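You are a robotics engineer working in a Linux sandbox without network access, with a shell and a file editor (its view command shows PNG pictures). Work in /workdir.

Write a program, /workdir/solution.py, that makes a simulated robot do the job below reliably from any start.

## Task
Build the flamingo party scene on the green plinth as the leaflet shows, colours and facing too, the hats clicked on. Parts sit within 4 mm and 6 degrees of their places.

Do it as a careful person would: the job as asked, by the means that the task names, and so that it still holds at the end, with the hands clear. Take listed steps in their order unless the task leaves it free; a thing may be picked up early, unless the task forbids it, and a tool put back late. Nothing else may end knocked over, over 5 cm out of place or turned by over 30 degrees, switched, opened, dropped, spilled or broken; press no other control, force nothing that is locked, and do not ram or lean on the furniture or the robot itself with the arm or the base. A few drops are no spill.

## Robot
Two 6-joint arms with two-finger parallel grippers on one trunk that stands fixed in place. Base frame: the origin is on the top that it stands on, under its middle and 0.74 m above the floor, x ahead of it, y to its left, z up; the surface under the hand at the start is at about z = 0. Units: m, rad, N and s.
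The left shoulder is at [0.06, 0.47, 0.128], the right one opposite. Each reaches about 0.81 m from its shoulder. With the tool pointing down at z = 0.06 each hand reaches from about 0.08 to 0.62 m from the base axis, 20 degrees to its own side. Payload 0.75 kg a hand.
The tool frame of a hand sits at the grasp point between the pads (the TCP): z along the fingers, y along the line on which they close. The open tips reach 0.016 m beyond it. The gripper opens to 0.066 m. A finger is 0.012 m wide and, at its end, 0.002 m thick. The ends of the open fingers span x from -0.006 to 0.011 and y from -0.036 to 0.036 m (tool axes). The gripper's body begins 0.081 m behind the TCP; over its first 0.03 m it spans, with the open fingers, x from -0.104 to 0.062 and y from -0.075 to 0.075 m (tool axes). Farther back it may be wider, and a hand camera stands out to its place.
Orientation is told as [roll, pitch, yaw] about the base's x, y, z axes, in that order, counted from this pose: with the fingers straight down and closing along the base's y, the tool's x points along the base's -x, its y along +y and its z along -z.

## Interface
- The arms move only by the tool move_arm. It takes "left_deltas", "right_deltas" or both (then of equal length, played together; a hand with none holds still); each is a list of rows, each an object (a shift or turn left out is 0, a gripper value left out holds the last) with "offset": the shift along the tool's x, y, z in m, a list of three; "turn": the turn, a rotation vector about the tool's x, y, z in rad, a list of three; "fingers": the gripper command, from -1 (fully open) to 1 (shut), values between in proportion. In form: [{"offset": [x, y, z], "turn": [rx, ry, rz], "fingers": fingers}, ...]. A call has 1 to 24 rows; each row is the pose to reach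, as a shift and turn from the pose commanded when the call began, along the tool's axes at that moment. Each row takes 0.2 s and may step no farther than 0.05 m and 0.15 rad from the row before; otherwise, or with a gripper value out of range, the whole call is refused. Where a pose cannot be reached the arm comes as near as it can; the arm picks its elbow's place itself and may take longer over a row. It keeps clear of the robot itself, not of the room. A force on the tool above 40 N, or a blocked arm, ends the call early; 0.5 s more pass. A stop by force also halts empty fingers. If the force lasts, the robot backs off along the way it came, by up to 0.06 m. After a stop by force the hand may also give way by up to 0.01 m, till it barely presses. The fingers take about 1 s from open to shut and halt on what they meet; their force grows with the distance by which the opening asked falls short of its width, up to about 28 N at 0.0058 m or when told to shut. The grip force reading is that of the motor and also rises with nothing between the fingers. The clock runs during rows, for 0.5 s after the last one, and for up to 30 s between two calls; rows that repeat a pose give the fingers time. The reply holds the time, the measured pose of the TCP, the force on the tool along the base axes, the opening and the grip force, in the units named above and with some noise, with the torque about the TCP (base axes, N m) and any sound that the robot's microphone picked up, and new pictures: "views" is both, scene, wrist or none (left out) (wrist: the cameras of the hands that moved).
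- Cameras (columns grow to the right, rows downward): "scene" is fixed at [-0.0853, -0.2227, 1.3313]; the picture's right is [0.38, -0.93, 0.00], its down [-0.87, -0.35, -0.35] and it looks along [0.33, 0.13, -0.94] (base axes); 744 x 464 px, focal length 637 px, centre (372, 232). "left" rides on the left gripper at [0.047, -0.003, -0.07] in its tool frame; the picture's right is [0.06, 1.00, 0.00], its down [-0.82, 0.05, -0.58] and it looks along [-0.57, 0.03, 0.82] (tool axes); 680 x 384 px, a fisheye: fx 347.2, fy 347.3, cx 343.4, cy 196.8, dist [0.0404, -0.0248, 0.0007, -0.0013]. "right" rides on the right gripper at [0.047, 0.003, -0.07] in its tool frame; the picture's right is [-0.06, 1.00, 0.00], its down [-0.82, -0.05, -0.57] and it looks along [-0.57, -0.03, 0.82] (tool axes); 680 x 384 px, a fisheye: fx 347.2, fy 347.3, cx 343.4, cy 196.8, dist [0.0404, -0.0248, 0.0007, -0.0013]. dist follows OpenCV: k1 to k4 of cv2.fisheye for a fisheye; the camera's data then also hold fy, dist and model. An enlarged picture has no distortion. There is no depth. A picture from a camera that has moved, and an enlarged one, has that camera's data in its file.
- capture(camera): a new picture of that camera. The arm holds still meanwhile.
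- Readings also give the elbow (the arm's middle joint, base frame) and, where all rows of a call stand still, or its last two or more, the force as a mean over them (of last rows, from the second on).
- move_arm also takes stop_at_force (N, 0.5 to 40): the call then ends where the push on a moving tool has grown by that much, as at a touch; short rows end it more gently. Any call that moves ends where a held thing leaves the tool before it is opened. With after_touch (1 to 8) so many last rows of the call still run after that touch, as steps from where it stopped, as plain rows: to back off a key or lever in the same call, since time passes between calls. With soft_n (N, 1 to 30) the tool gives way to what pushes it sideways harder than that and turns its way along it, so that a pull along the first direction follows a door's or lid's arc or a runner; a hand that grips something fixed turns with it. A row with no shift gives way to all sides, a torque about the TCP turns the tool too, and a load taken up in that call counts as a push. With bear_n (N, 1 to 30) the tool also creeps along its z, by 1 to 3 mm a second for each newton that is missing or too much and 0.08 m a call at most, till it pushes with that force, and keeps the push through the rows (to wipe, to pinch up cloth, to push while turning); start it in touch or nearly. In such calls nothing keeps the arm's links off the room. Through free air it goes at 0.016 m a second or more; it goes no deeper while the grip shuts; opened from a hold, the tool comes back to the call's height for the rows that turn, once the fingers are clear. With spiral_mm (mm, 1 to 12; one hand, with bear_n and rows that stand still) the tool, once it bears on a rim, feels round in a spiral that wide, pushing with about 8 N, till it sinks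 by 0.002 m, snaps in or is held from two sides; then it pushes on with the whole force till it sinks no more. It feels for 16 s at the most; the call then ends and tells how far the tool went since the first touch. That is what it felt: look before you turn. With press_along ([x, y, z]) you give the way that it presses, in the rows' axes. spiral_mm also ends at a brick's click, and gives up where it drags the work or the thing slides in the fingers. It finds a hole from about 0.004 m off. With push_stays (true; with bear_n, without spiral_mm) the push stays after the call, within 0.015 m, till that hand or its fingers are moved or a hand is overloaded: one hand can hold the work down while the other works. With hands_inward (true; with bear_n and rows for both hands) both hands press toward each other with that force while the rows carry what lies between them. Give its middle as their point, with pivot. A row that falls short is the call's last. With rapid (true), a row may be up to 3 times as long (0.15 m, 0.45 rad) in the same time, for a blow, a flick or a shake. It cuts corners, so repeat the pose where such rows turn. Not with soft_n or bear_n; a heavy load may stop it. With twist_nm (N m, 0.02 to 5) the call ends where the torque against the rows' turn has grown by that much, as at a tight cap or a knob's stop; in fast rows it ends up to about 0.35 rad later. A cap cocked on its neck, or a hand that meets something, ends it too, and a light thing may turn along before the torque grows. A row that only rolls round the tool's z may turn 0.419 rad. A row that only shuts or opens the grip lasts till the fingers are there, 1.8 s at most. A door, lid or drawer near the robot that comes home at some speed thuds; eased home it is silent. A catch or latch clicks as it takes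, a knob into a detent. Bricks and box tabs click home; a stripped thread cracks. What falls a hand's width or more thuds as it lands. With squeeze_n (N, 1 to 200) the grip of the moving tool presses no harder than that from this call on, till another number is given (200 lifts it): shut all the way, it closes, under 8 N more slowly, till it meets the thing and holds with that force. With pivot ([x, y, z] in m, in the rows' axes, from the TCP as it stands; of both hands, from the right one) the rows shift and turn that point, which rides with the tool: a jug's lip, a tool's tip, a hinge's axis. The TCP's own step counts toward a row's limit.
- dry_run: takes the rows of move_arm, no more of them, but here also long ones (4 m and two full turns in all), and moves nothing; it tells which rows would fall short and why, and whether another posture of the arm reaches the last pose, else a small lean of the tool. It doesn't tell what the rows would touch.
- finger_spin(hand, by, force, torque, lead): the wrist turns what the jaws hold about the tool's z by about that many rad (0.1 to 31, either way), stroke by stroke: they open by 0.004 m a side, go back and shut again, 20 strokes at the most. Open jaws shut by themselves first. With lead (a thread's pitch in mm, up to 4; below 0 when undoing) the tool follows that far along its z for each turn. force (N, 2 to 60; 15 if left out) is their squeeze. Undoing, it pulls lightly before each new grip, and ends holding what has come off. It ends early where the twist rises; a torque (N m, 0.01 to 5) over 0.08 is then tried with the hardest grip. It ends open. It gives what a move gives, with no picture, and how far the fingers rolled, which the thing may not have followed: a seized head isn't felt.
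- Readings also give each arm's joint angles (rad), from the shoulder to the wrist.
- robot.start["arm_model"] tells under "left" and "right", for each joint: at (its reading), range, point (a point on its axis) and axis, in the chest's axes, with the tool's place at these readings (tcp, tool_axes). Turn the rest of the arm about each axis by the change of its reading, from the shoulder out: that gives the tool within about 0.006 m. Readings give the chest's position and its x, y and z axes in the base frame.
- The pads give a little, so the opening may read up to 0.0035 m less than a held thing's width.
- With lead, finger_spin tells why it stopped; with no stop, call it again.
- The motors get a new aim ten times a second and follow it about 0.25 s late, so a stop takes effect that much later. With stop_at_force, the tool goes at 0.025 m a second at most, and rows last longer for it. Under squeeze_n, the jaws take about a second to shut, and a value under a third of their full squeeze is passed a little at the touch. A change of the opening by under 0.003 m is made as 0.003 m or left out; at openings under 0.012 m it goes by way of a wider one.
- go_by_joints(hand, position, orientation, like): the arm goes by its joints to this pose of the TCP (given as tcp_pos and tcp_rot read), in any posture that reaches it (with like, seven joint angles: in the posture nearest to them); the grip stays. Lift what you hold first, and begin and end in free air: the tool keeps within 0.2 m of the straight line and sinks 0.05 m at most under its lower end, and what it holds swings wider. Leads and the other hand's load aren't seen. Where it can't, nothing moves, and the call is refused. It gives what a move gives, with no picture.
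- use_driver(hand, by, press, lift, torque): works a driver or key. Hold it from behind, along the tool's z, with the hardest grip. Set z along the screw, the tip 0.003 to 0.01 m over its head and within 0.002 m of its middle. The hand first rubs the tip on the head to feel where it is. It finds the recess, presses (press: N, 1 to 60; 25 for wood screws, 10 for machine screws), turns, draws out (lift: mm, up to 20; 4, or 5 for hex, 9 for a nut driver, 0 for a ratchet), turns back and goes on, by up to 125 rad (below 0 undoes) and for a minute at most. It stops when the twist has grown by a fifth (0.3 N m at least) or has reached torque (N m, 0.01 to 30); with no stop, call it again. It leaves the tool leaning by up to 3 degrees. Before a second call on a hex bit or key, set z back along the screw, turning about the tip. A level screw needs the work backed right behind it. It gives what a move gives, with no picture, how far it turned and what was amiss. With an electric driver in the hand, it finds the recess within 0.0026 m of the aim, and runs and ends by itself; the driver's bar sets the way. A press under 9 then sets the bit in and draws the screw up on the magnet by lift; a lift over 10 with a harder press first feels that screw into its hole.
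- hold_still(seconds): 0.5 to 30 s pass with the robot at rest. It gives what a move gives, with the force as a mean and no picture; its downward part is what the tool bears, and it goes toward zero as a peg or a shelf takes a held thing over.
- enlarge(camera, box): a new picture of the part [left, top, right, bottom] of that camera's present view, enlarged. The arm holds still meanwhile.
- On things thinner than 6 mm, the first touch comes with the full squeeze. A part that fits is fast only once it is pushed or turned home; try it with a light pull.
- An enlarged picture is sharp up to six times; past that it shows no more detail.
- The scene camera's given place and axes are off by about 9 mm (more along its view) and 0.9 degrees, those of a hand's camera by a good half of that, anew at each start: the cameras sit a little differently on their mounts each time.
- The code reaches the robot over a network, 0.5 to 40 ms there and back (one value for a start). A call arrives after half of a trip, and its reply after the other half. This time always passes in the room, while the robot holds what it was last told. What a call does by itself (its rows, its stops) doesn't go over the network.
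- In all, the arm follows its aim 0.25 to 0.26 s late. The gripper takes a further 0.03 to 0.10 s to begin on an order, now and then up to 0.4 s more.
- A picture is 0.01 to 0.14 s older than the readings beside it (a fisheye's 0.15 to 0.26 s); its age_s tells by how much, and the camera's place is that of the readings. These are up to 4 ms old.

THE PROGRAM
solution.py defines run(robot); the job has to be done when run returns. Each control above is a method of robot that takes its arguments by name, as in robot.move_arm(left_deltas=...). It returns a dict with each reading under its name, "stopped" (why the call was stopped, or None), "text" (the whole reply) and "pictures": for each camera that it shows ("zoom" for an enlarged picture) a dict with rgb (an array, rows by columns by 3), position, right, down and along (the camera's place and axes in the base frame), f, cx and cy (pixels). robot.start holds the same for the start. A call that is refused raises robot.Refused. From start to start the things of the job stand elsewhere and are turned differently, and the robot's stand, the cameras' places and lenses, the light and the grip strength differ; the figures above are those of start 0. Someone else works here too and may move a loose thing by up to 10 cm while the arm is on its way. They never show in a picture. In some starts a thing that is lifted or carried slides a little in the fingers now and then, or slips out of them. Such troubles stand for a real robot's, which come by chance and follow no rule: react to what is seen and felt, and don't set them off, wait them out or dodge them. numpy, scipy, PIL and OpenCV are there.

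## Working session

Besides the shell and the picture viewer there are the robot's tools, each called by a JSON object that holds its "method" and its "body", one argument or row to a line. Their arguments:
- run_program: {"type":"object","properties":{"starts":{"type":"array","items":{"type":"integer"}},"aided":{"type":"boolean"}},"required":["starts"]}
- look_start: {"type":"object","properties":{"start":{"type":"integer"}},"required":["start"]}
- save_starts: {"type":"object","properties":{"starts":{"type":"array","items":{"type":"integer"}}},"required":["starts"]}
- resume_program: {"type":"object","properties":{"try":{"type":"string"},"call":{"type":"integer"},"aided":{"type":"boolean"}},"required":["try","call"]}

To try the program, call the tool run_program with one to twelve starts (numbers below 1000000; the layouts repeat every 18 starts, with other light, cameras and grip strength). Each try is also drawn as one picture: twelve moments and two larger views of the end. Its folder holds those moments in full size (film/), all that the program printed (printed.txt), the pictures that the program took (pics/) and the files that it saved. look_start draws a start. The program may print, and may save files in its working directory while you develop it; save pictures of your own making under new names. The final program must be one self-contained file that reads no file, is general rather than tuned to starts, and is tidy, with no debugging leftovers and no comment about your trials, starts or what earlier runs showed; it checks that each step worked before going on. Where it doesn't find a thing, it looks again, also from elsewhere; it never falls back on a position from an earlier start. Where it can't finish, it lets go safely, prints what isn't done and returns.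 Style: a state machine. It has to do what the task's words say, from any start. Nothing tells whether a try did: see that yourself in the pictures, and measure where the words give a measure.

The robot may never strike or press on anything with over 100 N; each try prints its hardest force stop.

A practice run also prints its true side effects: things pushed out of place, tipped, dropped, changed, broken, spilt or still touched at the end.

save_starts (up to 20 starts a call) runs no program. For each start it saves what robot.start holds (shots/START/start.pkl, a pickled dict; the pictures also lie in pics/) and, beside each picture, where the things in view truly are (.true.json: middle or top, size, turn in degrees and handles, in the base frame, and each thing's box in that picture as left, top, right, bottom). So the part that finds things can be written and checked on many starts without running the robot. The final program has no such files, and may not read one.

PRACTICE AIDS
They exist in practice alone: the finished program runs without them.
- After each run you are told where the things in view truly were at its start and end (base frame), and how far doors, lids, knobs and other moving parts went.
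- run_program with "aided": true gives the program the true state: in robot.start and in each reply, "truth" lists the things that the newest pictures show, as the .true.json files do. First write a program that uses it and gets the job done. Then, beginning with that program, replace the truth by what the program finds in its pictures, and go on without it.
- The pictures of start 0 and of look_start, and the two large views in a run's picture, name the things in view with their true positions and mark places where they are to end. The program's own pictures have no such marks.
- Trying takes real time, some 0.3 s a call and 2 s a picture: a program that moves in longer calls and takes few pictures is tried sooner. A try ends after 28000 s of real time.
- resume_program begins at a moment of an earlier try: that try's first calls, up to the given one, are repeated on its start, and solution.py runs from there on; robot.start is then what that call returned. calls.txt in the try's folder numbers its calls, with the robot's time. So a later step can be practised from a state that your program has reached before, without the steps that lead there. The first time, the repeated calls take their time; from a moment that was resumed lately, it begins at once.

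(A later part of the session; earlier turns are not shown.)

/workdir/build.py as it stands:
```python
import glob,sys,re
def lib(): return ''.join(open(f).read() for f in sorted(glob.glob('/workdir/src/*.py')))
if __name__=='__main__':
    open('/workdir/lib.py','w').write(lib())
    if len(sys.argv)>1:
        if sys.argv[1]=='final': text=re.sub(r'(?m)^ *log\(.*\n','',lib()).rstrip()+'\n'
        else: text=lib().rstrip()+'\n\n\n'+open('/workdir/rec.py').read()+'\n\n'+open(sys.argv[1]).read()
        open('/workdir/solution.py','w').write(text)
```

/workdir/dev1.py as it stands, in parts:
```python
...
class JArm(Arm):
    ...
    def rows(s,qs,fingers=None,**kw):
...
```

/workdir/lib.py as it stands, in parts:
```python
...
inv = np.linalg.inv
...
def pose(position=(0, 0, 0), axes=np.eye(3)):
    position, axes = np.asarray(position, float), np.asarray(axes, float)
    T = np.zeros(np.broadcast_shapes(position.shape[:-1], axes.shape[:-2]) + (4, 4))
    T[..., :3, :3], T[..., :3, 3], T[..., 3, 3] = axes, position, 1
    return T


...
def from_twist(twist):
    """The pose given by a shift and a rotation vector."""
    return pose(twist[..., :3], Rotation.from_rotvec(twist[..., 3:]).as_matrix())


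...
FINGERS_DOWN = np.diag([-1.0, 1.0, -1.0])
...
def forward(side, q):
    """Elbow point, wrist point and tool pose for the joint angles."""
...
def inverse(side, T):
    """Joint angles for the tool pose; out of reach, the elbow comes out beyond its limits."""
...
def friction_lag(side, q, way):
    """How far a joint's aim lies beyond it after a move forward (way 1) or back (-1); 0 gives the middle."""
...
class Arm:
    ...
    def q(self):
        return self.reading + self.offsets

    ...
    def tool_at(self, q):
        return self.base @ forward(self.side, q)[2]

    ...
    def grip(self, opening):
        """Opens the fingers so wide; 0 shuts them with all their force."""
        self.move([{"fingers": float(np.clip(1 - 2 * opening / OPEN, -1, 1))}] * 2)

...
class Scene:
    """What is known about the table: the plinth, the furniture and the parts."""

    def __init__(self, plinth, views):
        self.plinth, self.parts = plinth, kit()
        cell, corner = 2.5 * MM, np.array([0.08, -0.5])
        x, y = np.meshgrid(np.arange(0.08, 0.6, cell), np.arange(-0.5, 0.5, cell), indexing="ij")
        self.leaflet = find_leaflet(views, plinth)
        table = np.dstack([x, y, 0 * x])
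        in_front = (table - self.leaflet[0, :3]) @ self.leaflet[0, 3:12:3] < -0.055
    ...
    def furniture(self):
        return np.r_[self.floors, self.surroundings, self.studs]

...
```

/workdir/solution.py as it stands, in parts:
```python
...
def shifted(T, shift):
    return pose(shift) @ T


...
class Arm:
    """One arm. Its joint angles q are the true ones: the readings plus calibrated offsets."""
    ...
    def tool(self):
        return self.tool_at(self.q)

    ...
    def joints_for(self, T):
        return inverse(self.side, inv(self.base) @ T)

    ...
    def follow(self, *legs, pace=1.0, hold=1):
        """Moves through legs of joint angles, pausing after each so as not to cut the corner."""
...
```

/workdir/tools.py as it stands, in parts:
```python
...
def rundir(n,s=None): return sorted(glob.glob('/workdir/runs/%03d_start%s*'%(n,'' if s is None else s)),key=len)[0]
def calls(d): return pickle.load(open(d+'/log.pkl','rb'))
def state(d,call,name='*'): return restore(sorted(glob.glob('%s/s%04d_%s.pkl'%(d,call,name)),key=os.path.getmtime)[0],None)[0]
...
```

```bash
cd /workdir && cat src/i_planning.py | sed -n 1,260p
```

```text
# ---------------------------------------------------------------- planning

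FREE = 14 * MM      # the room that a hand keeps in transit
LIFT = 20 * MM      # how far a part goes straight up from where it is taken
FOREARM_RADII = np.array([80, 50, 50, 50, 50]) * MM
DETOURS = np.array([(0, 0, 40), (0, 0, 90), (0, 0, 160), (-60, 0, 50), (0, 60, 30), (0, -60, 30)]) * MM


@dataclass
class Hand:
    """An arm with its fingers so far open, carrying balls (in the tool frame) past obstacles."""
    arm: Arm
    obstacles: np.ndarray
    opening: float = OPEN
    load: np.ndarray = None

    def gaps(self, q, horizon=0.025):
        """The room around each ball of the hand and the forearm; none where the joints can't go."""
        q = np.atleast_2d(q)
        balls = hand_balls(round(self.opening, 3))
        room = np.full((len(q), len(balls) + 6), -1.0)
        able = self.arm.can_take(q)
        elbow, wrist, tool = forward(self.arm.side, q[able])
        centres = apply(self.arm.base @ tool, balls[:, :3])
        forearm = np.linspace(elbow, wrist, 6, axis=1)[:, :5]
        shoulder, radii = SHOULDERS[self.arm.side], balls[:, 3]
        own = np.c_[off_line(centres[:, -25:-4], wrist[:, None], elbow[:, None]) - radii[-25:-4] - 0.04,
                    off_line(centres[:, ::3], shoulder * [1, 1, 0], shoulder * [1, 1, 0.9]) - radii[::3] - 0.108,
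                    off_line(centres[:, -25:], shoulder, elbow[:, None]) - radii[-25:] - 0.066]
        others = gaps(self.arm.other.boxes(), centres, balls[:, 3] + 0.012, horizon)
        room[able] = np.c_[np.minimum(gaps(self.obstacles, centres, balls[:, 3], horizon), others),
                           gaps(np.r_[self.obstacles, self.arm.other.boxes()], forearm, FOREARM_RADII, horizon),
                           np.where(own.min(1, initial=1) > 0, horizon, -1)]
        return room

    def load_gaps(self, q, obstacles):
        if self.load is None:
            return np.full(len(q), 1.0)
        return gaps(obstacles, apply(self.arm.tool_at(q), self.load[:, :3]), self.load[:, 3]).min(1)

    def room(self, q):
        q = np.atleast_2d(q)
        return np.minimum(self.gaps(q).min(1), self.load_gaps(q, np.r_[self.obstacles, self.arm.other.boxes()]))

    def way_out(self, T, rise=0.0):
        """Joint angles from the tool pose straight up by the rise, then straight on into free air."""
        ways, distances = [], np.arange(0, 0.22, 0.008)
        homeward = unit((SHOULDERS[self.arm.side] - T[:3, 3]) * [1, 1, 0])
        for direction in (Z, -T[:3, 2], unit(Z - T[:3, 2]), unit(Z + homeward)):
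            shifts = np.outer(np.minimum(distances, rise), Z) + np.outer(np.maximum(distances - rise, 0), direction)
            q = self.arm.joints_for(shifted(T, shifts))
            room, load = self.gaps(q), self.load_gaps(q, self.obstacles)
            hand, fingers = room.min(1), room[:, :FINGER_BALLS].min(1)
            rising = distances <= rise
            excused = np.clip(2 * MM - load[rising][-1], 0, 0.012)      # a part may lie in an obstacle's padding
            tight = np.minimum(hand, np.where(rising, 1, load + excused))
            smooth = np.abs(np.diff(q, axis=0, prepend=q[:1])).max(1) < 0.2
            reached = np.logical_and.accumulate(smooth & (tight > np.clip(hand[0], -0.01, 2 * MM) - 1 * MM))
            free = reached & (np.minimum(fingers, load) > FREE + 3 * MM) & (distances > 0.03)
            cost = np.cumsum(np.exp(-tight.clip(0) / (4 * MM)) + 0.03) + 500 * (FREE + 3 * MM - hand).clip(0)
            ways += [(cost[end], q[:end + 1]) for end in np.flatnonzero(free)]
        return min(ways, key=lambda way: way[0])[1] if ways else None

    def passable(self, a, b):
        """Whether the straight way in joint space is free. From an end that is a little tight, the room must grow."""
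        count = 3 + int(np.abs(b - a) @ [0.7, 0.7, 0.5, 0.25, 0.3, 0.12] / 0.014)
        room = self.room(np.linspace(a, b, count))
        first, last = np.where(room > -FREE, room, 0)[[0, -1]]
        growth = 1.5 * MM * np.arange(count) - 2 * MM
        return (room > np.minimum(first + growth, last + growth[::-1]).clip(None, FREE))[1:-1].all()

    def route(self, start, goal):
        """Corners of a free path in joint space, found by lazy search among likely and random stops."""
        if self.passable(start, goal):
            return [goal]
        ends = np.array([start, goal])
        detours = self.arm.joints_for(shifted(self.arm.tool_at(ends), DETOURS[:, None]))
        stops = np.vstack([*detours, rest_joints(self.arm),
                           *(q + [0, -back, 0, 0, 0, 0] for q in (start, goal, ends.mean(0)) for back in (0.25, 0.6))])
        nodes, verdicts = ends, {(0, 1): False}
        for _ in range(7):
            nodes = np.r_[nodes, stops[self.room(stops) > FREE]]
            lengths = (np.abs(nodes[:, None] - nodes) * [3, 3, 2, 1, 1, 1]).max(-1) + 0.3
            for _ in range(40):
                for edge in (edge for edge, good in verdicts.items() if not good):
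                    lengths[edge] = lengths[edge[::-1]] = np.inf
                before = dijkstra(lengths, indices=1, return_predecessors=True)[1]
                path = [0]
                while before[path[-1]] >= 0:
                    path.append(before[path[-1]])
                if path[-1] != 1:
                    break
                for edge in map(tuple, np.sort(np.c_[path[:-1], path[1:]])):
                    if edge not in verdicts:
                        verdicts[edge] = self.passable(*nodes[list(edge)])
                    if not verdicts[edge]:
                        break
                else:
                    return list(nodes[path[1:]])
            stops = np.r_[nodes[RANDOM.integers(len(nodes), size=12)] + RANDOM.normal(0, 0.25, (12, 6)),
                          np.repeat(ends, 5, 0) + RANDOM.normal(0, 0.12, (10, 6))]
        return None

    def go(self, goal, *then, hold=1):
        route = self.route(self.arm.q, goal)
        if route is None:
            raise Setback(f"the {self.arm.side} arm found no free path")
        self.arm.follow(*route, *then, hold=hold)


def rest_joints(arm):
    return arm.joints_for(pose(SHOULDERS[arm.side] * [1, 0.9, 0] + [0.17, 0, 0.3], FINGERS_DOWN))


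def viewpoints(arm, obstacles, sights, screens, elevations, distances, shunned):
    """The routes to two places from which the hand's camera sees the sights past the screens, from
    different sides and, if it can, away from the shunned places."""
    azimuth, elevation, distance, roll = combinations(np.arange(0, 360, 15) * DEG, np.array(elevations) * DEG,
                                                      distances, (0, -0.7, 0.7))
    q = arm.sighting(sights.mean(0), azimuth, elevation, distance, roll)
    able = np.flatnonzero(joint_room(q - arm.offsets) > 0.05)
    hand = Hand(arm, obstacles)
    able = able[hand.room(q[able]) > FREE + 4 * MM]
    able = able[Hand(arm, obstacles, OPEN / 4).room(q[able]) > FREE]     # nothing stands between the fingers
    q, rays = q[able], heading(azimuth, -elevation)[able]
    eyes = (arm.tool_at(q) @ arm.mount)[:, None, :3, 3]
    shown = 1 - hidden(np.r_[screens, arm.other.boxes()], eyes, sights + 3 * MM * unit(eyes - sights)).mean(1)
    cost = (6 * (1 - shown) + 4 * distance[able] + 0.3 * np.abs(roll[able]) + np.where(shown < 0.3, 50, 0)
            + 1.5 * np.exp(-(norm(eyes - np.reshape(shunned, (-1, 3)), axis=-1) / 0.05) ** 2).sum(1)
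            + 1.5 * np.abs(elevation[able] - elevations[0] * DEG) + 0.3 * np.exp(-joint_room(q) / 0.2))
    crossing = norm(np.cross(rays[:, None], rays), axis=-1)
    travel = 0.25 * np.abs(q[:, None] - q).max(-1)
    pairs = cost[:, None] + cost + travel + 0.12 * np.abs(q - arm.q).max(-1)[:, None] + 1.2 / (crossing + 0.05)
    for _ in range(6):
        if not len(q) or pairs.min() > 40:
            break
        i, j = np.unravel_index(pairs.argmin(), pairs.shape)
        first = hand.route(arm.q, q[i])
        second = first and hand.route(q[i], q[j])
        if second:
            return first, second
        alike = np.abs(q - q[j if first else i]).max(1) < 0.25
        pairs[alike], pairs[:, alike] = np.inf, np.inf
    raise Setback(f"the {arm.side} hand found nowhere to look from")


@dataclass
class Grip:
    arm: Arm
    G: np.ndarray       # the tool's pose in the part's frame
    width: float
    opening: float
    cost: float = 0.0
    least_room: float = 0.0
    setbacks: float = 0.0

    def hand(self, obstacles, shape=None):
        """The hand with open fingers, or with the part between them."""
        if shape is None:
            return Hand(self.arm, obstacles, self.opening)
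        return Hand(self.arm, obstacles, self.width, np.c_[apply(inv(self.G), shape.balls[:, :3]), shape.balls[:, 3]])

    def works_at(self, T, shape, obstacles, rise=LIFT):
        """Whether the hand can come and go at the part's pose T, both with the part and without it."""
        empty, loaded = self.hand(np.r_[obstacles, moved(T, shape.boxes)]), self.hand(obstacles, shape)
        return (loaded.gaps(self.arm.joints_for(T @ self.G)).min() > self.least_room - 1.5 * MM
                and empty.way_out(T @ self.G) is not None and loaded.way_out(T @ self.G, rise) is not None)

    def easiest(self, poses, obstacles, least_room=0.0):
        """Those of the part's poses that the hand can reach, the easiest first."""
        effort = strain(self.hand(obstacles), poses @ self.G, least_room)
        return poses[effort.argsort()[:np.isfinite(effort).sum()]]


def strain(hand, T, least_room=0.0):
    """How awkward each tool pose is; infinite where the hand can't be."""
    q = hand.arm.joints_for(T.reshape(-1, 4, 4))
    room = hand.gaps(q, 0.016)
    spare = np.where(hand_balls(OPEN)[:, 2] > 0, 1.5 * MM, 4 * MM)
    cost = (0.4 * np.exp(-room[:, :len(spare)].clip(0) / spare).sum(1) + 2 * np.exp(-joint_room(q).clip(0) / 0.12)
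            + 0.6 * (1 + T[..., 2, 2].ravel()) + 0.15 * np.abs(q[:, 5]) + 1.5 * np.exp((0.45 - q[:, 2]) / 0.3))
    tightest = room.min(1)
    return np.where(tightest > least_room, cost - tightest.clip(None, 0) / MM, np.inf).reshape(T.shape[:-2])


def seated_poses(goal, shape):
    turns = shape.turns or 24
    return goal @ turn(2, np.arange(turns) * 2 * np.pi / turns)


def nearest_turn(goal, shape, T):
    poses = seated_poses(goal, shape)
    return poses[(poses[:, :3, 0] @ T[:3, 0]).argmax()]


def grips(arm, shape, T, obstacles, goal=None, skew=0, spare=7, least_room=0.0):
    """The ways to hold a part that lies at T; given a goal, only those that can seat it there.
    The fingers come with so many mm to spare, turned askew by so many degrees."""
    found, tilts = [], np.arange(-160, 161, 10) if goal is None else np.arange(-110, 111, 10)
    for spot, width, spin, penalty in shape.holds:
        if skew and (spin is not None or width < 10):
            continue
        spins = np.arange(0, 360, 15) if spin is None else np.array([spin, spin + 180])
        width, tips = width * MM, (13, 10, 8, 6, 4.5, 3) if width > 10 else (13, 7, 4, 2.5)
        spin, tilt, tip = np.meshgrid(spins * DEG, tilts * DEG, np.array(tips) * MM, indexing="ij")
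        hold = pose(np.r_[0, spot] * MM) @ turn(2, spin)
        reach = pose(axes=FINGERS_DOWN) @ pose((tip - 16 * MM)[..., None] * Z - 2.5 * MM * X)
        G = hold @ turn(0, skew * DEG) @ turn(1, tilt) @ reach
        opening = width + (spare + abs(skew) / 15) * MM
        balls = hand_balls(round(opening if skew else width, 3))
        fits = gaps(shape.boxes, apply(G[0], balls[:, :3]), balls[:, 3], 0.002).min(-1) > -1 * MM
        level = np.abs((T @ G)[..., 2, 1])
        usable = fits & (level < min(level.min() + 0.3, 0.6)) & ((T @ G)[..., 2, 2] < 0.1)
        hand = Hand(arm, obstacles, opening)
        cost = np.full(spin.shape, np.inf)
        cost[usable] = strain(hand, T @ G[usable], least_room)
        cost += 2 * level + 0.25 * (13 - tip / MM) + penalty
        if goal is not None:
            wanted = np.isfinite(cost).any(0)
            seating = seated_poses(goal, shape)[:, None, None] @ G[:1 + (shape.turns == 1), wanted]
            stretched = joint_room(arm.joints_for(shifted(seating, shape.height * Z))) < 0
            cost[:, wanted] += np.min(strain(hand, seating) + stretched, 0)
        elif shape.turns == 1:
            cost += 4 * (G[..., 2, 2] > -0.45)      # such a grip can't stand the part on its foot
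        elif shape.turns == 0:
            cost += 4 * (np.abs(np.sin(tilt)) < 0.6)    # such a grip can't lay the part down
        found += [Grip(arm, G[i], width, opening, cost[i], least_room) for i in zip(*np.nonzero(np.isfinite(cost)))]
    return found


def workable_grips(scene, part, arms, obstacles, **options):
    """The grips that the hand can reach and leave, the best first. After setbacks, others get their turn."""
    T = scene.grounded(part)
    found = [grip for arm in arms for grip in grips(arm, part.shape, T, obstacles, **options)]
    found.sort(key=lambda grip: grip.cost + RANDOM.normal(0, 0.25 * part.setbacks))
    return (grip for grip in found[:40] if grip.works_at(T, part.shape, obstacles))


def direct_grip(scene, part, arms, obstacles, **options):
    """The best grip that takes the part from where it is to its seat, or None."""
    seats = seated_poses(scene.goal(part), part.shape)
    return next((grip for grip in workable_grips(scene, part, arms, obstacles, goal=seats[0], **options)
                 for seat in grip.easiest(seats, obstacles)[:2]
                 if grip.works_at(seat, part.shape, obstacles, part.shape.depth + LIFT)), None)


def laid_down(shape, G):
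    """The part's turn when it rests on the table, under the hand that holds it; on its foot if it can."""
    if shape.turns == 0:
        level = np.cross(G[:3, 1], Z)
        level *= np.copysign(1, level @ G[:3, 2])
        down = heading(np.arctan2(level[1], level[0]), (13 if shape.kind == "hat" else -7) * DEG)
    elif shape.turns == 1 and G[2, 2] < -0.3 and abs(G[0, 2]) < 0.7:
        down = -Z
    else:
        down = np.sign(G[:3, 2]) * (np.arange(3) == np.abs(G[:3, 2]).argmax())
    return pose(axes=FINGERS_DOWN @ frame(down, G[:3, 0]).T)


def easiest_places(scene, part, grip):
```

```bash
cd /workdir && cat src/d_arm.py; sed -n 1,140p src/b_kinematics.py
```

```text
# -------------------------------------------------------------------- arms

class Arm:
    """One arm. Its joint angles q are the true ones: the readings plus calibrated offsets."""

    def __init__(self, robot, side):
        self.robot, self.side, self.other = robot, side, None
        self.lens = robot.start["pictures"][side]
        self.given_mount = inv(forward(side, read_joints(robot.start, side))[2]) @ camera_pose(self.lens)
        self.mount, self.offsets, self.base = self.given_mount, np.zeros(6), np.eye(4)
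        self.blind = np.zeros(self.lens["rgb"].shape[:2], "u1")
        self.gains = white_balance([self.lens["rgb"]])
        self.aim = None     # the commanded joint angles, while they are known
        self.heard_snap = False
        self.read(robot.start)

    @property
    def q(self):
        return self.reading + self.offsets

    @property
    def tool(self):
        return self.tool_at(self.q)

    def tool_at(self, q):
        return self.base @ forward(self.side, q)[2]

    def joints_for(self, T):
        return inverse(self.side, inv(self.base) @ T)

    def can_take(self, q):
        """Whether the joints can take these angles. One that has come to rest beyond its limit may stay there."""
        low, high = np.minimum(JOINTS_LOW, self.reading - 0.002), np.maximum(JOINTS_HIGH, self.reading + 0.002)
        return ((q - self.offsets > low) & (q - self.offsets < high)).all(-1)

    def read(self, reply):
        self.reading = read_joints(reply, self.side)
        self.opening = reply[self.side + "_grip_width"]
        self.reply = reply

    def call(self, control, **arguments):
        try:
            reply = getattr(self.robot, control)(**arguments)
        except self.robot.Refused as refusal:
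            raise Setback(f"{control} was refused: {refusal}") from refusal
        self.read(reply)
        self.other.read(reply)
        self.heard_snap |= bool(re.search("heard:.*(snap|click)", reply["text"]))
        return reply

    def anchor(self):
        """Rows count from the commanded pose; this call makes that pose a known one."""
        aim = self.reading + friction_lag(self.side, self.reading, 0)
        T = forward(self.side, aim)[2]
        angles = Rotation.from_matrix(T[:3, :3] @ FINGERS_DOWN).as_euler("xyz")
        self.call("go_by_joints", hand=self.side, position=T[:3, 3].tolist(), orientation=angles.tolist(),
                  like=list(self.reply[self.side + "_joint angles"]))
        self.aim = aim

    def aim_for(self, q, way):
        return q - self.offsets + friction_lag(self.side, q, way)

    def steps(self, a, b, pace=1.0):
        """Aims from a to b, as far apart as rows may be."""
        for n in itertools.count(1):
            aims = np.linspace(a, b, n + 1)
            T = forward(self.side, aims)[2]
            shift, spin = norm(to_twist(inv(T[:-1]) @ T[1:]).reshape(-1, 2, 3), axis=2).max(0)
            if shift < 0.048 * pace and spin < 0.145 * pace:
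                return list(aims[1:])

    def move(self, rows):
        """One call of rows. If the arm is stopped on the way, the commanded poses are lost."""
        aim, self.aim = self.aim, None
        reply = self.call("move_arm", **{self.side + "_deltas": rows})
        if reply["stopped"] or "out of reach" in reply["text"]:
            self.other.aim = None
            raise Setback(f"the {self.side} arm was stopped: {reply['stopped'] or 'out of reach'}")
        self.aim = aim

    def send(self, aims):
        """Plays the aims as rows, which count from the commanded pose."""
        while len(aims):
            twists = to_twist(inv(forward(self.side, self.aim)[2]) @ forward(self.side, aims[:24])[2])
            count = np.argmax(np.r_[norm(twists[:, 3:], axis=1) > 2.4, True])
            self.move([{"offset": twist[:3].tolist(), "turn": twist[3:].tolist()} for twist in twists[:count]])
            self.aim, aims = aims[count - 1], aims[count:]

    def follow(self, *legs, pace=1.0, hold=1):
        """Moves through legs of joint angles, pausing after each so as not to cut the corner."""
        if self.aim is None:
            self.anchor()
        aims, start = [self.aim], self.q
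        for leg in map(np.atleast_2d, legs):
            for q in leg:
                aims += self.steps(aims[-1], self.aim_for(q, np.clip((q - start) / 0.005, -1, 1)), pace)
            aims, start = aims + aims[-1:], leg[-1]
        self.send(aims[1:-1] + aims[-1:] * hold)

    def grip(self, opening):
        """Opens the fingers so wide; 0 shuts them with all their force."""
        self.move([{"fingers": float(np.clip(1 - 2 * opening / OPEN, -1, 1))}] * 2)

    def in_sight(self, points):
        """Whether points, given in the camera's frame, show beside the open fingers."""
        size = np.array(self.blind.shape[::-1])
        pixels = np.round(to_pixels(self.lens, points)).astype(int)
        within = pixels.clip(0, size - 1)
        return (pixels == within).all(-1) & (self.blind[within[..., 1], within[..., 0]] == 0)

    def look(self):
        return View(self, self.robot.capture(camera=self.side)["pictures"][self.side])

    def zoom(self, points):
        """An enlarged picture that holds the points."""
        pixels = to_pixels(self.lens, apply(inv(self.tool @ self.mount), points))
        size = np.array(self.lens["rgb"].shape[1::-1])
        half = np.clip(np.ptp(pixels, axis=0).max() / 2, 57, size[1] / 2)
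        middle = np.clip((pixels.min(0) + pixels.max(0)) / 2, half, size - half)
        frame_box = [int(v) for v in np.r_[middle - half, middle + half]]
        return View(self, self.robot.enlarge(camera=self.side, box=frame_box)["pictures"]["zoom"])

    def sighting(self, target, azimuth, elevation, distance, roll=0.0, above=0.25):
        """Joint angles from which the camera sees the target, so far above the picture's middle."""
        eye = pose(target - heading(azimuth, -elevation) * np.asarray(distance)[..., None])
        level = pose(axes=np.c_[Y, Z, X])
        camera = eye @ turn(2, azimuth) @ turn(1, elevation) @ level @ turn(2, roll) @ turn(0, -above)
        return self.joints_for(camera @ inv(self.mount))

    def boxes(self, q=None):
        """This arm as obstacles."""
        elbow, wrist, tool = forward(self.side, self.q if q is None else q)
        shoulder = SHOULDERS[self.side]
        return np.vstack([capsule(shoulder * [1, 1, 0], shoulder, 0.07), capsule(shoulder, elbow, 0.06),
                          capsule(elbow, wrist, 0.045), moved(self.base @ tool, hand_boxes(self.opening))])


# -------------------------------------------------------------- kinematics
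# Joints: waist, shoulder, elbow, forearm roll, wrist pitch, wrist roll.

SHOULDERS = {"left": np.array([0.06, 0.47, 0.128]), "right": np.array([0.06, -0.47, 0.128])}
UPPER_ARM, UPPER_BEND = np.hypot(0.3, 0.05955), np.arctan2(0.05955, 0.3)
FOREARM, HAND = 0.3, 0.1997
JOINTS_LOW = np.array([-2.9, -1.7, 0.45, -2.95, 0.25, -2.95])
JOINTS_HIGH = np.array([2.9, 1.16, 3.0, 2.95, 2.13, 2.95])
STIFFNESS = np.array([180, 220, 370, 59, 90, 10])      # N m per rad that a joint is off its aim
SHOULDER = np.eye(6)[1]
FINGERS_DOWN = np.diag([-1.0, 1.0, -1.0])
OPEN = 0.066


def forward(side, q):
    """Elbow point, wrist point and tool pose for the joint angles."""
    q = np.moveaxis(np.asarray(q), -1, 0)
    waist = pose(SHOULDERS[side]) @ turn(2, q[0])
    elbow = waist @ turn(1, q[1] + UPPER_BEND) @ pose(UPPER_ARM * Z)
    wrist = elbow @ turn(1, q[2] - UPPER_BEND) @ pose(FOREARM * Z)
    tool = wrist @ turn(2, q[3]) @ turn(1, q[4]) @ turn(2, q[5]) @ pose(HAND * Z)
    return elbow[..., :3, 3], wrist[..., :3, 3], tool


def inverse(side, T):
    """Joint angles for the tool pose; out of reach, the elbow comes out beyond its limits."""
    w = T[..., :3, 3] - HAND * T[..., :3, 2] - SHOULDERS[side]
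    waist = np.arctan2(w[..., 1], w[..., 0])
    cosine = (np.sum(w * w, -1) - UPPER_ARM ** 2 - FOREARM ** 2) / (2 * UPPER_ARM * FOREARM)
    bend = np.arccos(np.clip(cosine, -1, 1))
    lean = (np.arctan2(np.hypot(w[..., 0], w[..., 1]), w[..., 2])
            - np.arctan2(FOREARM * np.sin(bend), UPPER_ARM + FOREARM * np.cos(bend)))
    M = turn(1, -lean - bend) @ turn(2, -waist) @ T
    return np.stack([waist, lean - UPPER_BEND, bend + UPPER_BEND,
                     np.arctan2(M[..., 1, 2], M[..., 0, 2]), np.arccos(np.clip(M[..., 2, 2], -1, 1)),
                     np.arctan2(M[..., 2, 1], -M[..., 2, 0])], -1)


def joint_room(q):
    """How far the nearest joint limit is."""
    return np.minimum(q - JOINTS_LOW, JOINTS_HIGH - q).min(-1)


def friction_lag(side, q, way):
    """How far a joint's aim lies beyond it after a move forward (way 1) or back (-1); 0 gives the middle."""
    _, wrist, tool = forward(side, q)
    reach = norm((0.6 * wrist + 0.4 * tool[..., :3, 3] - SHOULDERS[side])[..., :2], axis=-1)
    forth = (np.array([3.0, 6.0, 1.2, 4.5, 3.0, 4.5]) - np.multiply.outer(reach, 21 * SHOULDER)) / 1000
    back = -(np.array([3.0, 1.3, 13.5, 3.2, 4.2, 4.2]) + np.multiply.outer(reach, 86 * SHOULDER)) / 1000
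    return (forth + back) / 2 + way * (forth - back) / 2


def rates(function, q):
    """How the function's values change with each joint."""
    values = function(q + 1e-6 * np.eye(7, 6, -1))
    return (values[1:] - values[0]).T / 1e-6


def read_joints(reply, side):
    """The joint angles, sharpened by the TCP's position, which is read more finely."""
    q = np.delete(reply[side + "_joint angles"], 2) * ([-1, 1, 1, -1, 1, -1] if side == "left" else 1)
    miss = reply[side + "_tcp_pos"] - forward(side, q)[2][:3, 3]
    return q + np.linalg.pinv(rates(lambda angles: forward(side, angles)[2][:, :3, 3], q), 0.02) @ miss


# One finger, slice by slice: distance behind the TCP, its two edges along x, thickness (mm).
FINGER = np.array([[-16, -2.5, 8.5, 2], [0, -12, 12, 8], [22, -26, 17, 16], [33, -34, 25, 20],
                   [46, -34, 25, 25], [78, -34, 24, 25]]) * MM
# The rest of the hand as boxes in the tool frame: centre, half sizes, rounding (mm).
HAND_BODY = np.array([[-7, 0, -92, 29, 76, 14, 0], [47, 0, -81, 8, 8, 8, 8],
                      [-84, 0, -117, 24, 20, 16, 8], [-35, 0, -125, 30, 20, 15, 0],
                      [0, 0, -170, 0, 0, 40, 42]]) * MM
FINGER_BALLS = 66       # so many of the hand's balls, the first ones, are the fingers


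def finger_slice(behind):
    return [np.interp(behind, FINGER[:, 0], FINGER[:, k]) for k in (1, 2, 3)]


@functools.cache
def hand_balls(opening):
    """Balls (x, y, z, radius) in the tool frame that stand for the hand, with more to spare farther back."""
    balls = []
    for behind in np.array([-15, -12, -8, -3, 3, 10, 18, 27, 38, 52, 68]) * MM:
        low, high, thickness = finger_slice(behind)
        r = thickness / 2 + 0.025 * (behind + 0.015)
        for x, sign in itertools.product(np.linspace(low + thickness / 2, high - thickness / 2, 3), (-1, 1)):
            balls.append((x, sign * (opening / 2 + r), -behind, r))
    body = [(x, y, -91, 21) for x in (-22, 10) for y in np.linspace(-62, 62, 7)]
    body += [(47, 0, -81, 23)] + [(x, y, z, 23) for x, z in ((-98, -110), (-72, -126), (-76, -112)) for y in (-14, 14)]
    body += [(-45, 0, -120, 32), (0, 0, -135, 46), (0, 0, -170, 48), (0, 0, -205, 48)]
    return np.r_[balls, np.array(body) * MM]


def finger_boxes(opening):
    """The fingers as obstacles, in the tool frame."""
    boxes, ends = [], np.array([-16, -8, 0, 10, 22, 46, 78]) * MM
    for (a, b), sign in itertools.product(zip(ends, ends[1:]), (-1, 1)):
        low, high, thickness = finger_slice(0.3 * a + 0.7 * b)
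        centre = ((low + high) / 2, sign * (opening + thickness) / 2, -(a + b) / 2)
        boxes.append(box(pose(centre), ((high - low) / 2, thickness / 2, (b - a) / 2)))
    return np.vstack(boxes)


def hand_boxes(opening):
    return np.vstack([finger_boxes(opening)] + [box(pose(row[:3]), row[3:6], row[6]) for row in HAND_BODY])
```

```bash
cd /workdir && export OMP_NUM_THREADS=1 OPENBLAS_NUM_THREADS=1; sed -n 425,452p runs/036_start85/dev.txt; cat > c1.py <<'EOF'
from tools import *
d=rundir(36,85);L=calls(d)
job=state(d,603,'grasp');A={a.side:a for a in job.arms};S=job.scene
print('racks',S.racks[:,:3]*1000,S.racks[:,12:15]*1000,'mat',S.mat[:,:3]*1000,S.mat[:,12:15]*1000)
print('furniture');print(np.c_[S.furniture[:,:3],S.furniture[:,12:]]*1000)
G=job.grip.G;print('G',G[:3,3]*1000,G[:3,:3])
aim={}
for i,(n,k,o,t) in enumerate(L,1):
    if n=='go_by_joints': aim[k['hand']]=inverse(k['hand'],pose(k['position'],Rotation.from_euler('xyz',k['orientation']).as_matrix()@FINGERS_DOWN))
    if n=='move_arm':
        side=next(iter(k))[:-7];rows=k[side+'_deltas']
        if 'offset' in rows[0]:
            T=forward(side,aim[side])[2]@from_twist(np.array([r['offset']+r['turn'] for r in rows]))
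            aims=np.r_[aim[side][None],inverse(side,T)];aim[side]=aims[-1]
            if 601<=i<=608:
                a=A[side];q=aims+a.offsets-friction_lag(side,aims,0);el,wr,_=forward(side,q);tl=a.tool_at(q)
                print('call',i,side,o['text'][-200:].replace('\n',' | ') if 'heard' in o['text'] else '')
                for j in range(len(q)):
                    foot=(tl[j]@inv(G))[:3,3]
                    print('  ',(tl[j,:3,3]*1000).round(),'z',tl[j,:3,2].round(2),'x',tl[j,:3,0].round(2),'foot',(foot*1000).round(),'wr',(wr[j]*1000).round(),'q',q[j].round(2))
EOF
python3 c1.py
```

```text
sits teal hat 0.753 [ -0.31  -0.35  -0.47  -2.08 -16.27   0.01]
== 591 choose teal hat t=1113 cpu=73
== 591 locate purple tall balloon t=1113 cpu=73
found purple tall balloon 0.753 [ 374.36 -348.    111.25] [-0.05 -0.05  1.  ]
== 600 plan purple tall balloon t=1132 cpu=73
grip right [ 3.85  2.22 89.28] [ 0.3   0.17 -0.94] 27.5 1.445 False
== 600 approach purple tall balloon t=1132 cpu=74
approach 0.679 0.835 [ 0.28 -0.2   0.2 ]
== 603 grasp purple tall balloon t=1139 cpu=74
grasp error [-0.52 -0.54 -2.01 -0.84  0.76 -4.75]
width 0.019 32.9
== 606 carry purple tall balloon t=1144 cpu=74
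== 607 measure purple tall balloon t=1149 cpu=74
in hand [-2.01 -0.51 -0.37 -3.15 28.51  0.  ] 0.926 0 plinth [262.79 -43.63] -2.028
== 611 insert purple tall balloon t=1157 cpu=75
   hover [-0.41 -0.24 -0.    0.74 -2.11  3.69] 4.133 0.926
  touch [-0.41 -0.24  3.69] [-0.49 -0.1  -2.79] [2.0, 2.6, 4.5]
  push 9.1 0.0 [ -0.87  -0.5  -10.11   1.89   0.46   1.09] [1.3, 5.5, 4.3] []
  push 14.0 1 [  0.4    0.63 -12.99   5.34  -4.4    2.45] [0.2, -1.1, 7.8] []
== 615 lean purple tall balloon t=1162 cpu=75
lean [-0.07  0.08 95.51] [-51.55   0.69  -0.04]
lean [-0.94  5.   95.18] [ 0.17  9.83 -0.51]
== 616 release purple tall balloon t=1163 cpu=75
sits purple tall balloon 0.836 [  0.58   0.91   1.45  -1.51 -13.61   0.05]
== 620 choose purple tall balloon t=1167 cpu=75
== 620 locate yellow tall balloon t=1167 cpu=75
found yellow tall balloon 0.823 [ 420.55 -219.87  111.56] [0.05 0.05 1.  ]
== 627 plan yellow tall balloon t=1183 cpu=76
racks [[ 357.5  -285.     11.  ]
 [ 343.75  191.25   11.  ]] [[78.75 81.25 11.  ]
 [75.   82.5  11.  ]] mat [[313.75 -42.5    3.  ]] [[331.25 150.     3.  ]]
furniture
[[   -0.      -0.    -100.    2000.    2000.     100.       0.  ]
 [  313.75   -42.5      3.     331.25   150.       3.       0.  ]
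 [  357.5   -285.      11.      78.75    81.25    11.       0.  ]
 [  343.75   191.25    11.      75.      82.5     11.       0.  ]
 [  263.96   -41.84    13.13    62.     126.      13.       0.  ]
 [  652.4    -26.76   132.26    52.     230.     220.       0.  ]
 [  283.75   413.75    37.5     91.     103.5     37.5      0.  ]
 [ 1720.       0.       0.    1000.    2000.    2000.       0.  ]
 [    0.       0.     650.       0.       0.     650.      55.  ]
 [    0.   -1630.       0.    2000.    1000.    2000.       0.  ]
 [    0.    1630.       0.    2000.    1000.    2000.       0.  ]
 [   60.     470.       0.     100.     100.      30.       0.  ]
 [   60.    -470.       0.     100.     100.      30.       0.  ]
 [  214.25   157.45     9.5      0.       0.       3.5      2.  ]]
G [  1.15   0.66 105.17] [[-0.81 -0.5   0.3 ]
 [-0.47  0.87  0.17]
 [-0.34  0.   -0.94]]
call 602 right 
   [ 382. -252.  218.] z [-0.   -0.35 -0.94] x [-0.06  0.94 -0.34] foot [ 379. -251.  113.] wr [ 382. -186.  407.] q [ 0.72  0.24  1.32 -0.26  1.81  2.2 ]
   [ 383. -258.  214.] z [ 0.01 -0.31 -0.95] x [-0.19  0.93 -0.3 ] foot [ 376. -254.  109.] wr [ 382. -201.  406.] q [ 0.7   0.21  1.37 -0.24  1.75  2.05]
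   [ 384. -265.  210.] z [ 0.01 -0.27 -0.96] x [-0.32  0.91 -0.26] foot [ 373. -257.  106.] wr [ 382. -215.  404.] q [ 0.67  0.17  1.43 -0.21  1.69  1.91]
   [ 384. -271.  206.] z [ 0.02 -0.23 -0.97] x [-0.44  0.87 -0.21] foot [ 370. -261.  102.] wr [ 380. -230.  402.] q [ 0.64  0.14  1.48 -0.19  1.64  1.76]
   [ 384. -278.  202.] z [ 0.03 -0.18 -0.98] x [-0.55  0.82 -0.17] foot [ 366. -265.   99.] wr [ 378. -244.  399.] q [ 0.62  0.11  1.54 -0.16  1.58  1.61]
   [ 383. -284.  198.] z [ 0.05 -0.14 -0.99] x [-0.65  0.75 -0.14] foot [ 363. -270.   95.] wr [ 375. -258.  396.] q [ 0.59  0.07  1.59 -0.14  1.52  1.46]
   [ 382. -290.  194.] z [ 0.06 -0.1  -0.99] x [-0.74  0.66 -0.11] foot [ 361. -275.   92.] wr [ 371. -272.  393.] q [ 0.57  0.04  1.64 -0.12  1.47  1.31]
   [ 381. -296.  190.] z [ 0.08 -0.07 -0.99] x [-0.82  0.57 -0.1 ] foot [ 358. -281.   88.] wr [ 367. -286.  390.] q [ 0.54  0.    1.7  -0.09  1.41  1.16]
   [ 380. -302.  186.] z [ 0.09 -0.03 -1.  ] x [-0.88  0.47 -0.1 ] foot [ 356. -287.   85.] wr [ 362. -299.  386.] q [ 0.51 -0.03  1.75 -0.07  1.36  1.02]
   [ 378. -308.  182.] z [ 0.11  0.01 -0.99] x [-0.93  0.36 -0.1 ] foot [ 355. -293.   81.] wr [ 356. -313.  382.] q [ 0.49 -0.07  1.8  -0.04  1.3   0.87]
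   [ 376. -313.  178.] z [ 0.14  0.04 -0.99] x [-0.96  0.25 -0.12] foot [ 354. -300.   77.] wr [ 350. -325.  377.] q [ 0.46 -0.1   1.86 -0.02  1.24  0.72]
   [ 375. -319.  175.] z [ 0.16  0.08 -0.98] x [-0.98  0.14 -0.15] foot [ 354. -306.   72.] wr [ 343. -338.  372.] q [ 0.44 -0.14  1.91  0.01  1.19  0.57]
   [ 372. -325.  171.] z [ 0.19  0.11 -0.98] x [-0.98  0.03 -0.19] foot [ 354. -313.   68.] wr [ 336. -350.  367.] q [ 0.41 -0.17  1.96  0.03  1.13  0.42]
   [ 370. -331.  168.] z [ 0.22  0.14 -0.97] x [-0.97 -0.07 -0.23] foot [ 356. -320.   64.] wr [ 328. -362.  362.] q [ 0.39 -0.2   2.02  0.06  1.07  0.28]
   [ 368. -337.  164.] z [ 0.25  0.16 -0.96] x [-0.95 -0.17 -0.27] foot [ 357. -328.   60.] wr [ 319. -373.  356.] q [ 0.36 -0.24  2.07  0.08  1.02  0.13]
   [ 366. -344.  161.] z [ 0.28  0.18 -0.94] x [-0.91 -0.27 -0.32] foot [ 359. -336.   56.] wr [ 310. -383.  349.] q [ 0.33 -0.27  2.13  0.11  0.96 -0.02]
   [ 363. -350.  157.] z [ 0.31  0.2  -0.93] x [-0.86 -0.36 -0.37] foot [ 362. -344.   52.] wr [ 301. -394.  343.] q [ 0.31 -0.31  2.18  0.13  0.9  -0.17]
   [ 360. -357.  153.] z [ 0.35  0.22 -0.91] x [-0.79 -0.45 -0.41] foot [ 365. -352.   48.] wr [ 291. -403.  336.] q [ 0.28 -0.34  2.23  0.16  0.85 -0.32]
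   [ 360. -357.  153.] z [ 0.35  0.22 -0.91] x [-0.79 -0.45 -0.41] foot [ 365. -352.   48.] wr [ 291. -403.  336.] q [ 0.28 -0.34  2.23  0.16  0.85 -0.32]
   [ 360. -357.  153.] z [ 0.35  0.22 -0.91] x [-0.79 -0.45 -0.41] foot [ 365. -352.   48.] wr [ 291. -403.  336.] q [ 0.28 -0.34  2.23  0.16  0.85 -0.32]
   [ 360. -357.  153.] z [ 0.35  0.22 -0.91] x [-0.79 -0.45 -0.41] foot [ 365. -352.   48.] wr [ 291. -403.  336.] q [ 0.28 -0.34  2.23  0.16  0.85 -0.32]
call 604 right 
   [ 360. -357.  153.] z [ 0.35  0.22 -0.91] x [-0.79 -0.45 -0.41] foot [ 365. -352.   48.] wr [ 291. -403.  336.] q [ 0.28 -0.34  2.23  0.16  0.85 -0.32]
   [ 361. -357.  152.] z [ 0.34  0.21 -0.91] x [-0.8  -0.45 -0.4 ] foot [ 365. -353.   47.] wr [ 294. -403.  335.] q [ 0.28 -0.33  2.23  0.16  0.85 -0.32]
   [ 363. -355.  138.] z [ 0.33  0.21 -0.92] x [-0.8  -0.45 -0.39] foot [ 366. -351.   33.] wr [ 299. -400.  323.] q [ 0.29 -0.3   2.24  0.16  0.82 -0.32]
   [ 366. -352.  131.] z [ 0.33  0.21 -0.92] x [-0.8  -0.46 -0.39] foot [ 368. -348.   26.] wr [ 301. -397.  315.] q [ 0.29 -0.28  2.25  0.16  0.79 -0.32]
   [ 368. -350.  123.] z [ 0.33  0.21 -0.92] x [-0.8  -0.46 -0.39] foot [ 370. -346.   18.] wr [ 304. -395.  308.] q [ 0.3  -0.25  2.26  0.17  0.76 -0.32]
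   [ 371. -349.  116.] z [ 0.33  0.21 -0.92] x [-0.8  -0.46 -0.39] foot [ 373. -345.   11.] wr [ 306. -394.  301.] q [ 0.3  -0.23  2.26  0.17  0.73 -0.32]
   [ 373. -347.  109.] z [ 0.33  0.21 -0.92] x [-0.8  -0.46 -0.39] foot [ 376. -343.    4.] wr [ 309. -392.  293.] q [ 0.3  -0.21  2.27  0.17  0.71 -0.33]
   [ 373. -347.  109.] z [ 0.33  0.21 -0.92] x [-0.8  -0.46 -0.39] foot [ 376. -343.    4.] wr [ 309. -392.  293.] q [ 0.3  -0.21  2.27  0.17  0.71 -0.33]
   [ 373. -347.  109.] z [ 0.33  0.21 -0.92] x [-0.8  -0.46 -0.39] foot [ 376. -343.    4.] wr [ 309. -392.  293.] q [ 0.3  -0.21  2.27  0.17  0.71 -0.33]
call 606 right 
   [ 373. -347.  109.] z [ 0.33  0.21 -0.92] x [-0.8  -0.46 -0.39] foot [ 376. -343.    4.] wr [ 309. -392.  293.] q [ 0.3  -0.21  2.27  0.17  0.71 -0.33]
   [ 376. -348.  117.] z [ 0.34  0.21 -0.92] x [-0.79 -0.46 -0.4 ] foot [ 380. -344.   12.] wr [ 308. -393.  300.] q [ 0.3  -0.23  2.26  0.17  0.72 -0.33]
   [ 377. -348.  132.] z [ 0.36  0.22 -0.91] x [-0.79 -0.46 -0.42] foot [ 383. -344.   27.] wr [ 307. -394.  314.] q [ 0.3  -0.25  2.23  0.16  0.75 -0.32]
   [ 377. -348.  140.] z [ 0.36  0.22 -0.91] x [-0.79 -0.46 -0.42] foot [ 383. -344.   35.] wr [ 306. -394.  322.] q [ 0.3  -0.26  2.21  0.15  0.78 -0.31]
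   [ 377. -348.  148.] z [ 0.36  0.22 -0.91] x [-0.79 -0.45 -0.42] foot [ 383. -344.   43.] wr [ 306. -394.  330.] q [ 0.3  -0.27  2.2   0.15  0.81 -0.31]
   [ 377. -349.  156.] z [ 0.36  0.22 -0.91] x [-0.79 -0.45 -0.42] foot [ 383. -344.   51.] wr [ 306. -394.  338.] q [ 0.3  -0.28  2.18  0.14  0.84 -0.3 ]
   [ 377. -349.  156.] z [ 0.36  0.22 -0.91] x [-0.79 -0.45 -0.42] foot [ 383. -344.   51.] wr [ 306. -394.  338.] q [ 0.3  -0.28  2.18  0.14  0.84 -0.3 ]
call 607 right 
   [ 377. -349.  156.] z [ 0.36  0.22 -0.91] x [-0.79 -0.45 -0.42] foot [ 383. -344.   51.] wr [ 306. -394.  338.] q [ 0.3  -0.28  2.18  0.14  0.84 -0.3 ]
   [ 380. -348.  201.] z [ 0.36  0.21 -0.91] x [-0.79 -0.45 -0.42] foot [ 385. -344.   96.] wr [ 309. -394.  383.] q [ 0.3  -0.31  2.05  0.13  1.   -0.27]
   [ 376. -351.  247.] z [ 0.36  0.21 -0.91] x [-0.79 -0.45 -0.41] foot [ 381. -347.  142.] wr [ 305. -395.  430.] q [ 0.3  -0.34  1.91  0.11  1.15 -0.24]
   [ 376. -351.  247.] z [ 0.36  0.21 -0.91] x [-0.79 -0.45 -0.41] foot [ 381. -347.  142.] wr [ 305. -395.  430.] q [ 0.3  -0.34  1.91  0.11  1.15 -0.24]
   [ 388. -321.  249.] z [ 0.34  0.21 -0.92] x [-0.78 -0.47 -0.4 ] foot [ 393. -318.  144.] wr [ 321. -367.  433.] q [ 0.38 -0.26  1.83  0.09  1.17 -0.19]
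   [ 398. -289.  249.] z [ 0.32  0.22 -0.92] x [-0.78 -0.5  -0.39] foot [ 401. -286.  144.] wr [ 335. -336.  434.] q [ 0.45 -0.18  1.75  0.06  1.18 -0.13]
   [ 405. -255.  248.] z [ 0.31  0.22 -0.93] x [-0.77 -0.52 -0.38] foot [ 407. -252.  142.] wr [ 345. -302.  434.] q [ 0.53 -0.09  1.66  0.04  1.19 -0.07]
   [ 409. -218.  244.] z [ 0.29  0.22 -0.93] x [-0.76 -0.54 -0.37] foot [ 409. -216.  139.] wr [ 351. -266.  431.] q [ 0.61 -0.01  1.58  0.02  1.2  -0.01]
   [ 408. -180.  238.] z [ 0.28  0.22 -0.93] x [-0.75 -0.56 -0.36] foot [ 407. -179.  133.] wr [ 353. -228.  426.] q [0.69 0.07 1.49 0.   1.21 0.04]
   [ 403. -141.  231.] z [ 0.27  0.22 -0.94] x [-0.73 -0.58 -0.35] foot [ 402. -141.  126.] wr [ 350. -189.  420.] q [ 0.77  0.15  1.41 -0.02  1.23  0.1 ]
   [ 393. -102.  221.] z [ 0.26  0.22 -0.94] x [-0.72 -0.6  -0.34] foot [ 392. -102.  116.] wr [ 342. -150.  411.] q [ 0.85  0.23  1.32 -0.04  1.24  0.16]
   [379. -63. 210.] z [ 0.25  0.22 -0.94] x [-0.71 -0.62 -0.34] foot [377. -64. 105.] wr [ 330. -111.  401.] q [ 0.93  0.31  1.24 -0.06  1.25  0.21]
   [360. -25. 198.] z [ 0.24  0.22 -0.94] x [-0.69 -0.64 -0.33] foot [358. -27.  92.] wr [312. -73. 388.] q [ 1.01  0.4   1.15 -0.09  1.26  0.27]
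   [337.  11. 183.] z [ 0.24  0.22 -0.94] x [-0.68 -0.66 -0.33] foot [335.   9.  78.] wr [289. -36. 375.] q [ 1.08  0.48  1.07 -0.11  1.28  0.33]
   [309.  46. 168.] z [ 0.24  0.23 -0.94] x [-0.66 -0.68 -0.33] foot [307.  43.  63.] wr [262.  -2. 359.] q [ 1.16  0.56  0.98 -0.13  1.29  0.39]
   [309.  46. 168.] z [ 0.24  0.23 -0.94] x [-0.66 -0.68 -0.33] foot [307.  43.  63.] wr [262.  -2. 359.] q [ 1.16  0.56  0.98 -0.13  1.29  0.39]
   [309.  44. 177.] z [ 0.24  0.24 -0.94] x [-0.66 -0.67 -0.34] foot [308.  43.  72.] wr [262.  -7. 368.] q [ 1.16  0.54  0.99 -0.13  1.29  0.38]
   [309.  43. 169.] z [ 0.24  0.24 -0.94] x [-0.66 -0.67 -0.34] foot [308.  42.  64.] wr [261.  -8. 359.] q [ 1.16  0.53  1.03 -0.13  1.25  0.39]
   [309.  43. 161.] z [ 0.24  0.24 -0.94] x [-0.66 -0.67 -0.34] foot [308.  42.  55.] wr [261.  -8. 351.] q [ 1.16  0.53  1.05 -0.13  1.23  0.39]
   [309.  43. 150.] z [ 0.24  0.24 -0.94] x [-0.66 -0.67 -0.34] foot [308.  41.  45.] wr [261.  -7. 341.] q [ 1.16  0.54  1.08 -0.13  1.2   0.4 ]
   [309.  43. 138.] z [ 0.24  0.23 -0.94] x [-0.66 -0.67 -0.33] foot [308.  40.  33.] wr [262.  -6. 329.] q [ 1.16  0.55  1.1  -0.13  1.18  0.4 ]
   [309.  43. 138.] z [ 0.24  0.23 -0.94] x [-0.66 -0.67 -0.33] foot [308.  40.  33.] wr [262.  -6. 329.] q [ 1.16  0.55  1.1  -0.13  1.18  0.4 ]
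   [309.  43. 138.] z [ 0.24  0.23 -0.94] x [-0.66 -0.67 -0.33] foot [308.  40.  33.] wr [262.  -6. 329.] q [ 1.16  0.55  1.1  -0.13  1.18  0.4 ]
call 608 left 
   [227. 424. 300.] z [-0. -0. -1.] x [-1.   -0.01  0.  ] foot [189. 423. 201.] wr [228. 425. 499.] q [-0.26 -0.57  1.85 -0.    1.87 -0.27]
   [246. 409. 285.] z [ 0.04  0.05 -1.  ] x [-1.   -0.   -0.04] foot [213. 414. 185.] wr [238. 400. 484.] q [-0.38 -0.53  1.88  0.07  1.78 -0.37]
   [262. 391. 270.] z [ 0.1   0.1  -0.99] x [-0.99  0.01 -0.1 ] foot [235. 401. 169.] wr [243. 372. 468.] q [-0.49 -0.49  1.9   0.14  1.69 -0.47]
   [275. 369. 256.] z [ 0.17  0.13 -0.98] x [-0.99  0.04 -0.17] foot [255. 383. 154.] wr [243. 344. 451.] q [-0.61 -0.45  1.93  0.21  1.6  -0.57]
   [285. 343. 242.] z [ 0.24  0.15 -0.96] x [-0.97  0.08 -0.24] foot [273. 360. 139.] wr [237. 315. 433.] q [-0.72 -0.41  1.96  0.28  1.51 -0.66]
   [290. 314. 229.] z [ 0.32  0.14 -0.94] x [-0.94  0.13 -0.31] foot [287. 332. 125.] wr [226. 287. 415.] q [-0.83 -0.37  1.99  0.35  1.42 -0.76]
   [290. 282. 215.] z [ 0.4   0.11 -0.91] x [-0.91  0.18 -0.38] foot [296. 299. 112.] wr [211. 260. 397.] q [-0.95 -0.33  2.01  0.41  1.33 -0.86]
   [283. 247. 202.] z [ 0.47  0.06 -0.88] x [-0.86  0.24 -0.44] foot [297. 262.  99.] wr [190. 236. 378.] q [-1.06 -0.28  2.04  0.48  1.23 -0.96]
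   [270. 212. 189.] z [ 0.52 -0.01 -0.85] x [-0.81  0.3  -0.5 ] foot [291. 222.  87.] wr [166. 215. 359.] q [-1.18 -0.24  2.07  0.55  1.14 -1.06]
   [249. 177. 175.] z [ 0.56 -0.1  -0.82] x [-0.75  0.35 -0.55] foot [275. 180.  74.] wr [138. 198. 339.] q [-1.29 -0.2   2.09  0.62  1.05 -1.16]
   [220. 144. 161.] z [ 0.57 -0.2  -0.8 ] x [-0.69  0.4  -0.59] foot [249. 139.  60.] wr [107. 186. 320.] q [-1.41 -0.16  2.12  0.69  0.96 -1.26]
   [183. 115. 146.] z [ 0.55 -0.31 -0.78] x [-0.64  0.45 -0.63] foot [213. 101.  46.] wr [ 75. 178. 301.] q [-1.52 -0.12  2.15  0.76  0.87 -1.36]
   [183. 115. 146.] z [ 0.55 -0.31 -0.78] x [-0.64  0.45 -0.63] foot [213. 101.  46.] wr [ 75. 178. 301.] q [-1.52 -0.12  2.15  0.76  0.87 -1.36]
   [183. 115. 146.] z [ 0.55 -0.31 -0.78] x [-0.64  0.45 -0.63] foot [213. 101.  46.] wr [ 75. 178. 301.] q [-1.52 -0.12  2.15  0.76  0.87 -1.36]
   [183. 115. 146.] z [ 0.55 -0.31 -0.78] x [-0.64  0.45 -0.63] foot [213. 101.  46.] wr [ 75. 178. 301.] q [-1.52 -0.12  2.15  0.76  0.87 -1.36]
```

```bash
cd /workdir && cat build.py | head -50; cat > exp/probe4.py <<'EOF'
def main(robot):
    s=robot.start
    print(s['text'][:700])
    robot.capture(camera="scene")
    a=Arm(robot,'right');b=Arm(robot,'left');a.other=b;b.other=a
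    print('q',a.q.round(2),'tool',(a.tool[:3,3]*1000).round(),'left',(b.tool[:3,3]*1000).round())
    T=a.tool
    top=a.joints_for(shifted(T,(0.247-T[2,3])*Z))
    goal=np.array([1.08,0.48,1.07,-0.11,1.28,0.33])
    for q in [*np.linspace(a.q,top,3)[1:],*np.linspace(top,goal,7)[1:]]:
        a.follow(q)
        r=a.reply
        print(r['t'],r['right_tcp_pos'],r['right_ft_force'],r['right_grip_width'],re.findall('heard.*',r['text']))
        robot.capture(camera="scene")
EOF
python3 build.py exp/probe4.py
```

```text
import glob,sys,re
def lib(): return ''.join(open(f).read() for f in sorted(glob.glob('/workdir/src/*.py')))
if __name__=='__main__':
    open('/workdir/lib.py','w').write(lib())
    if len(sys.argv)>1:
        if sys.argv[1]=='final': text=re.sub(r'(?m)^ *log\(.*\n','',lib()).rstrip()+'\n'
        else: text=lib().rstrip()+'\n\n\n'+open('/workdir/rec.py').read()+'\n\n'+open(sys.argv[1]).read()
        open('/workdir/solution.py','w').write(text)
```

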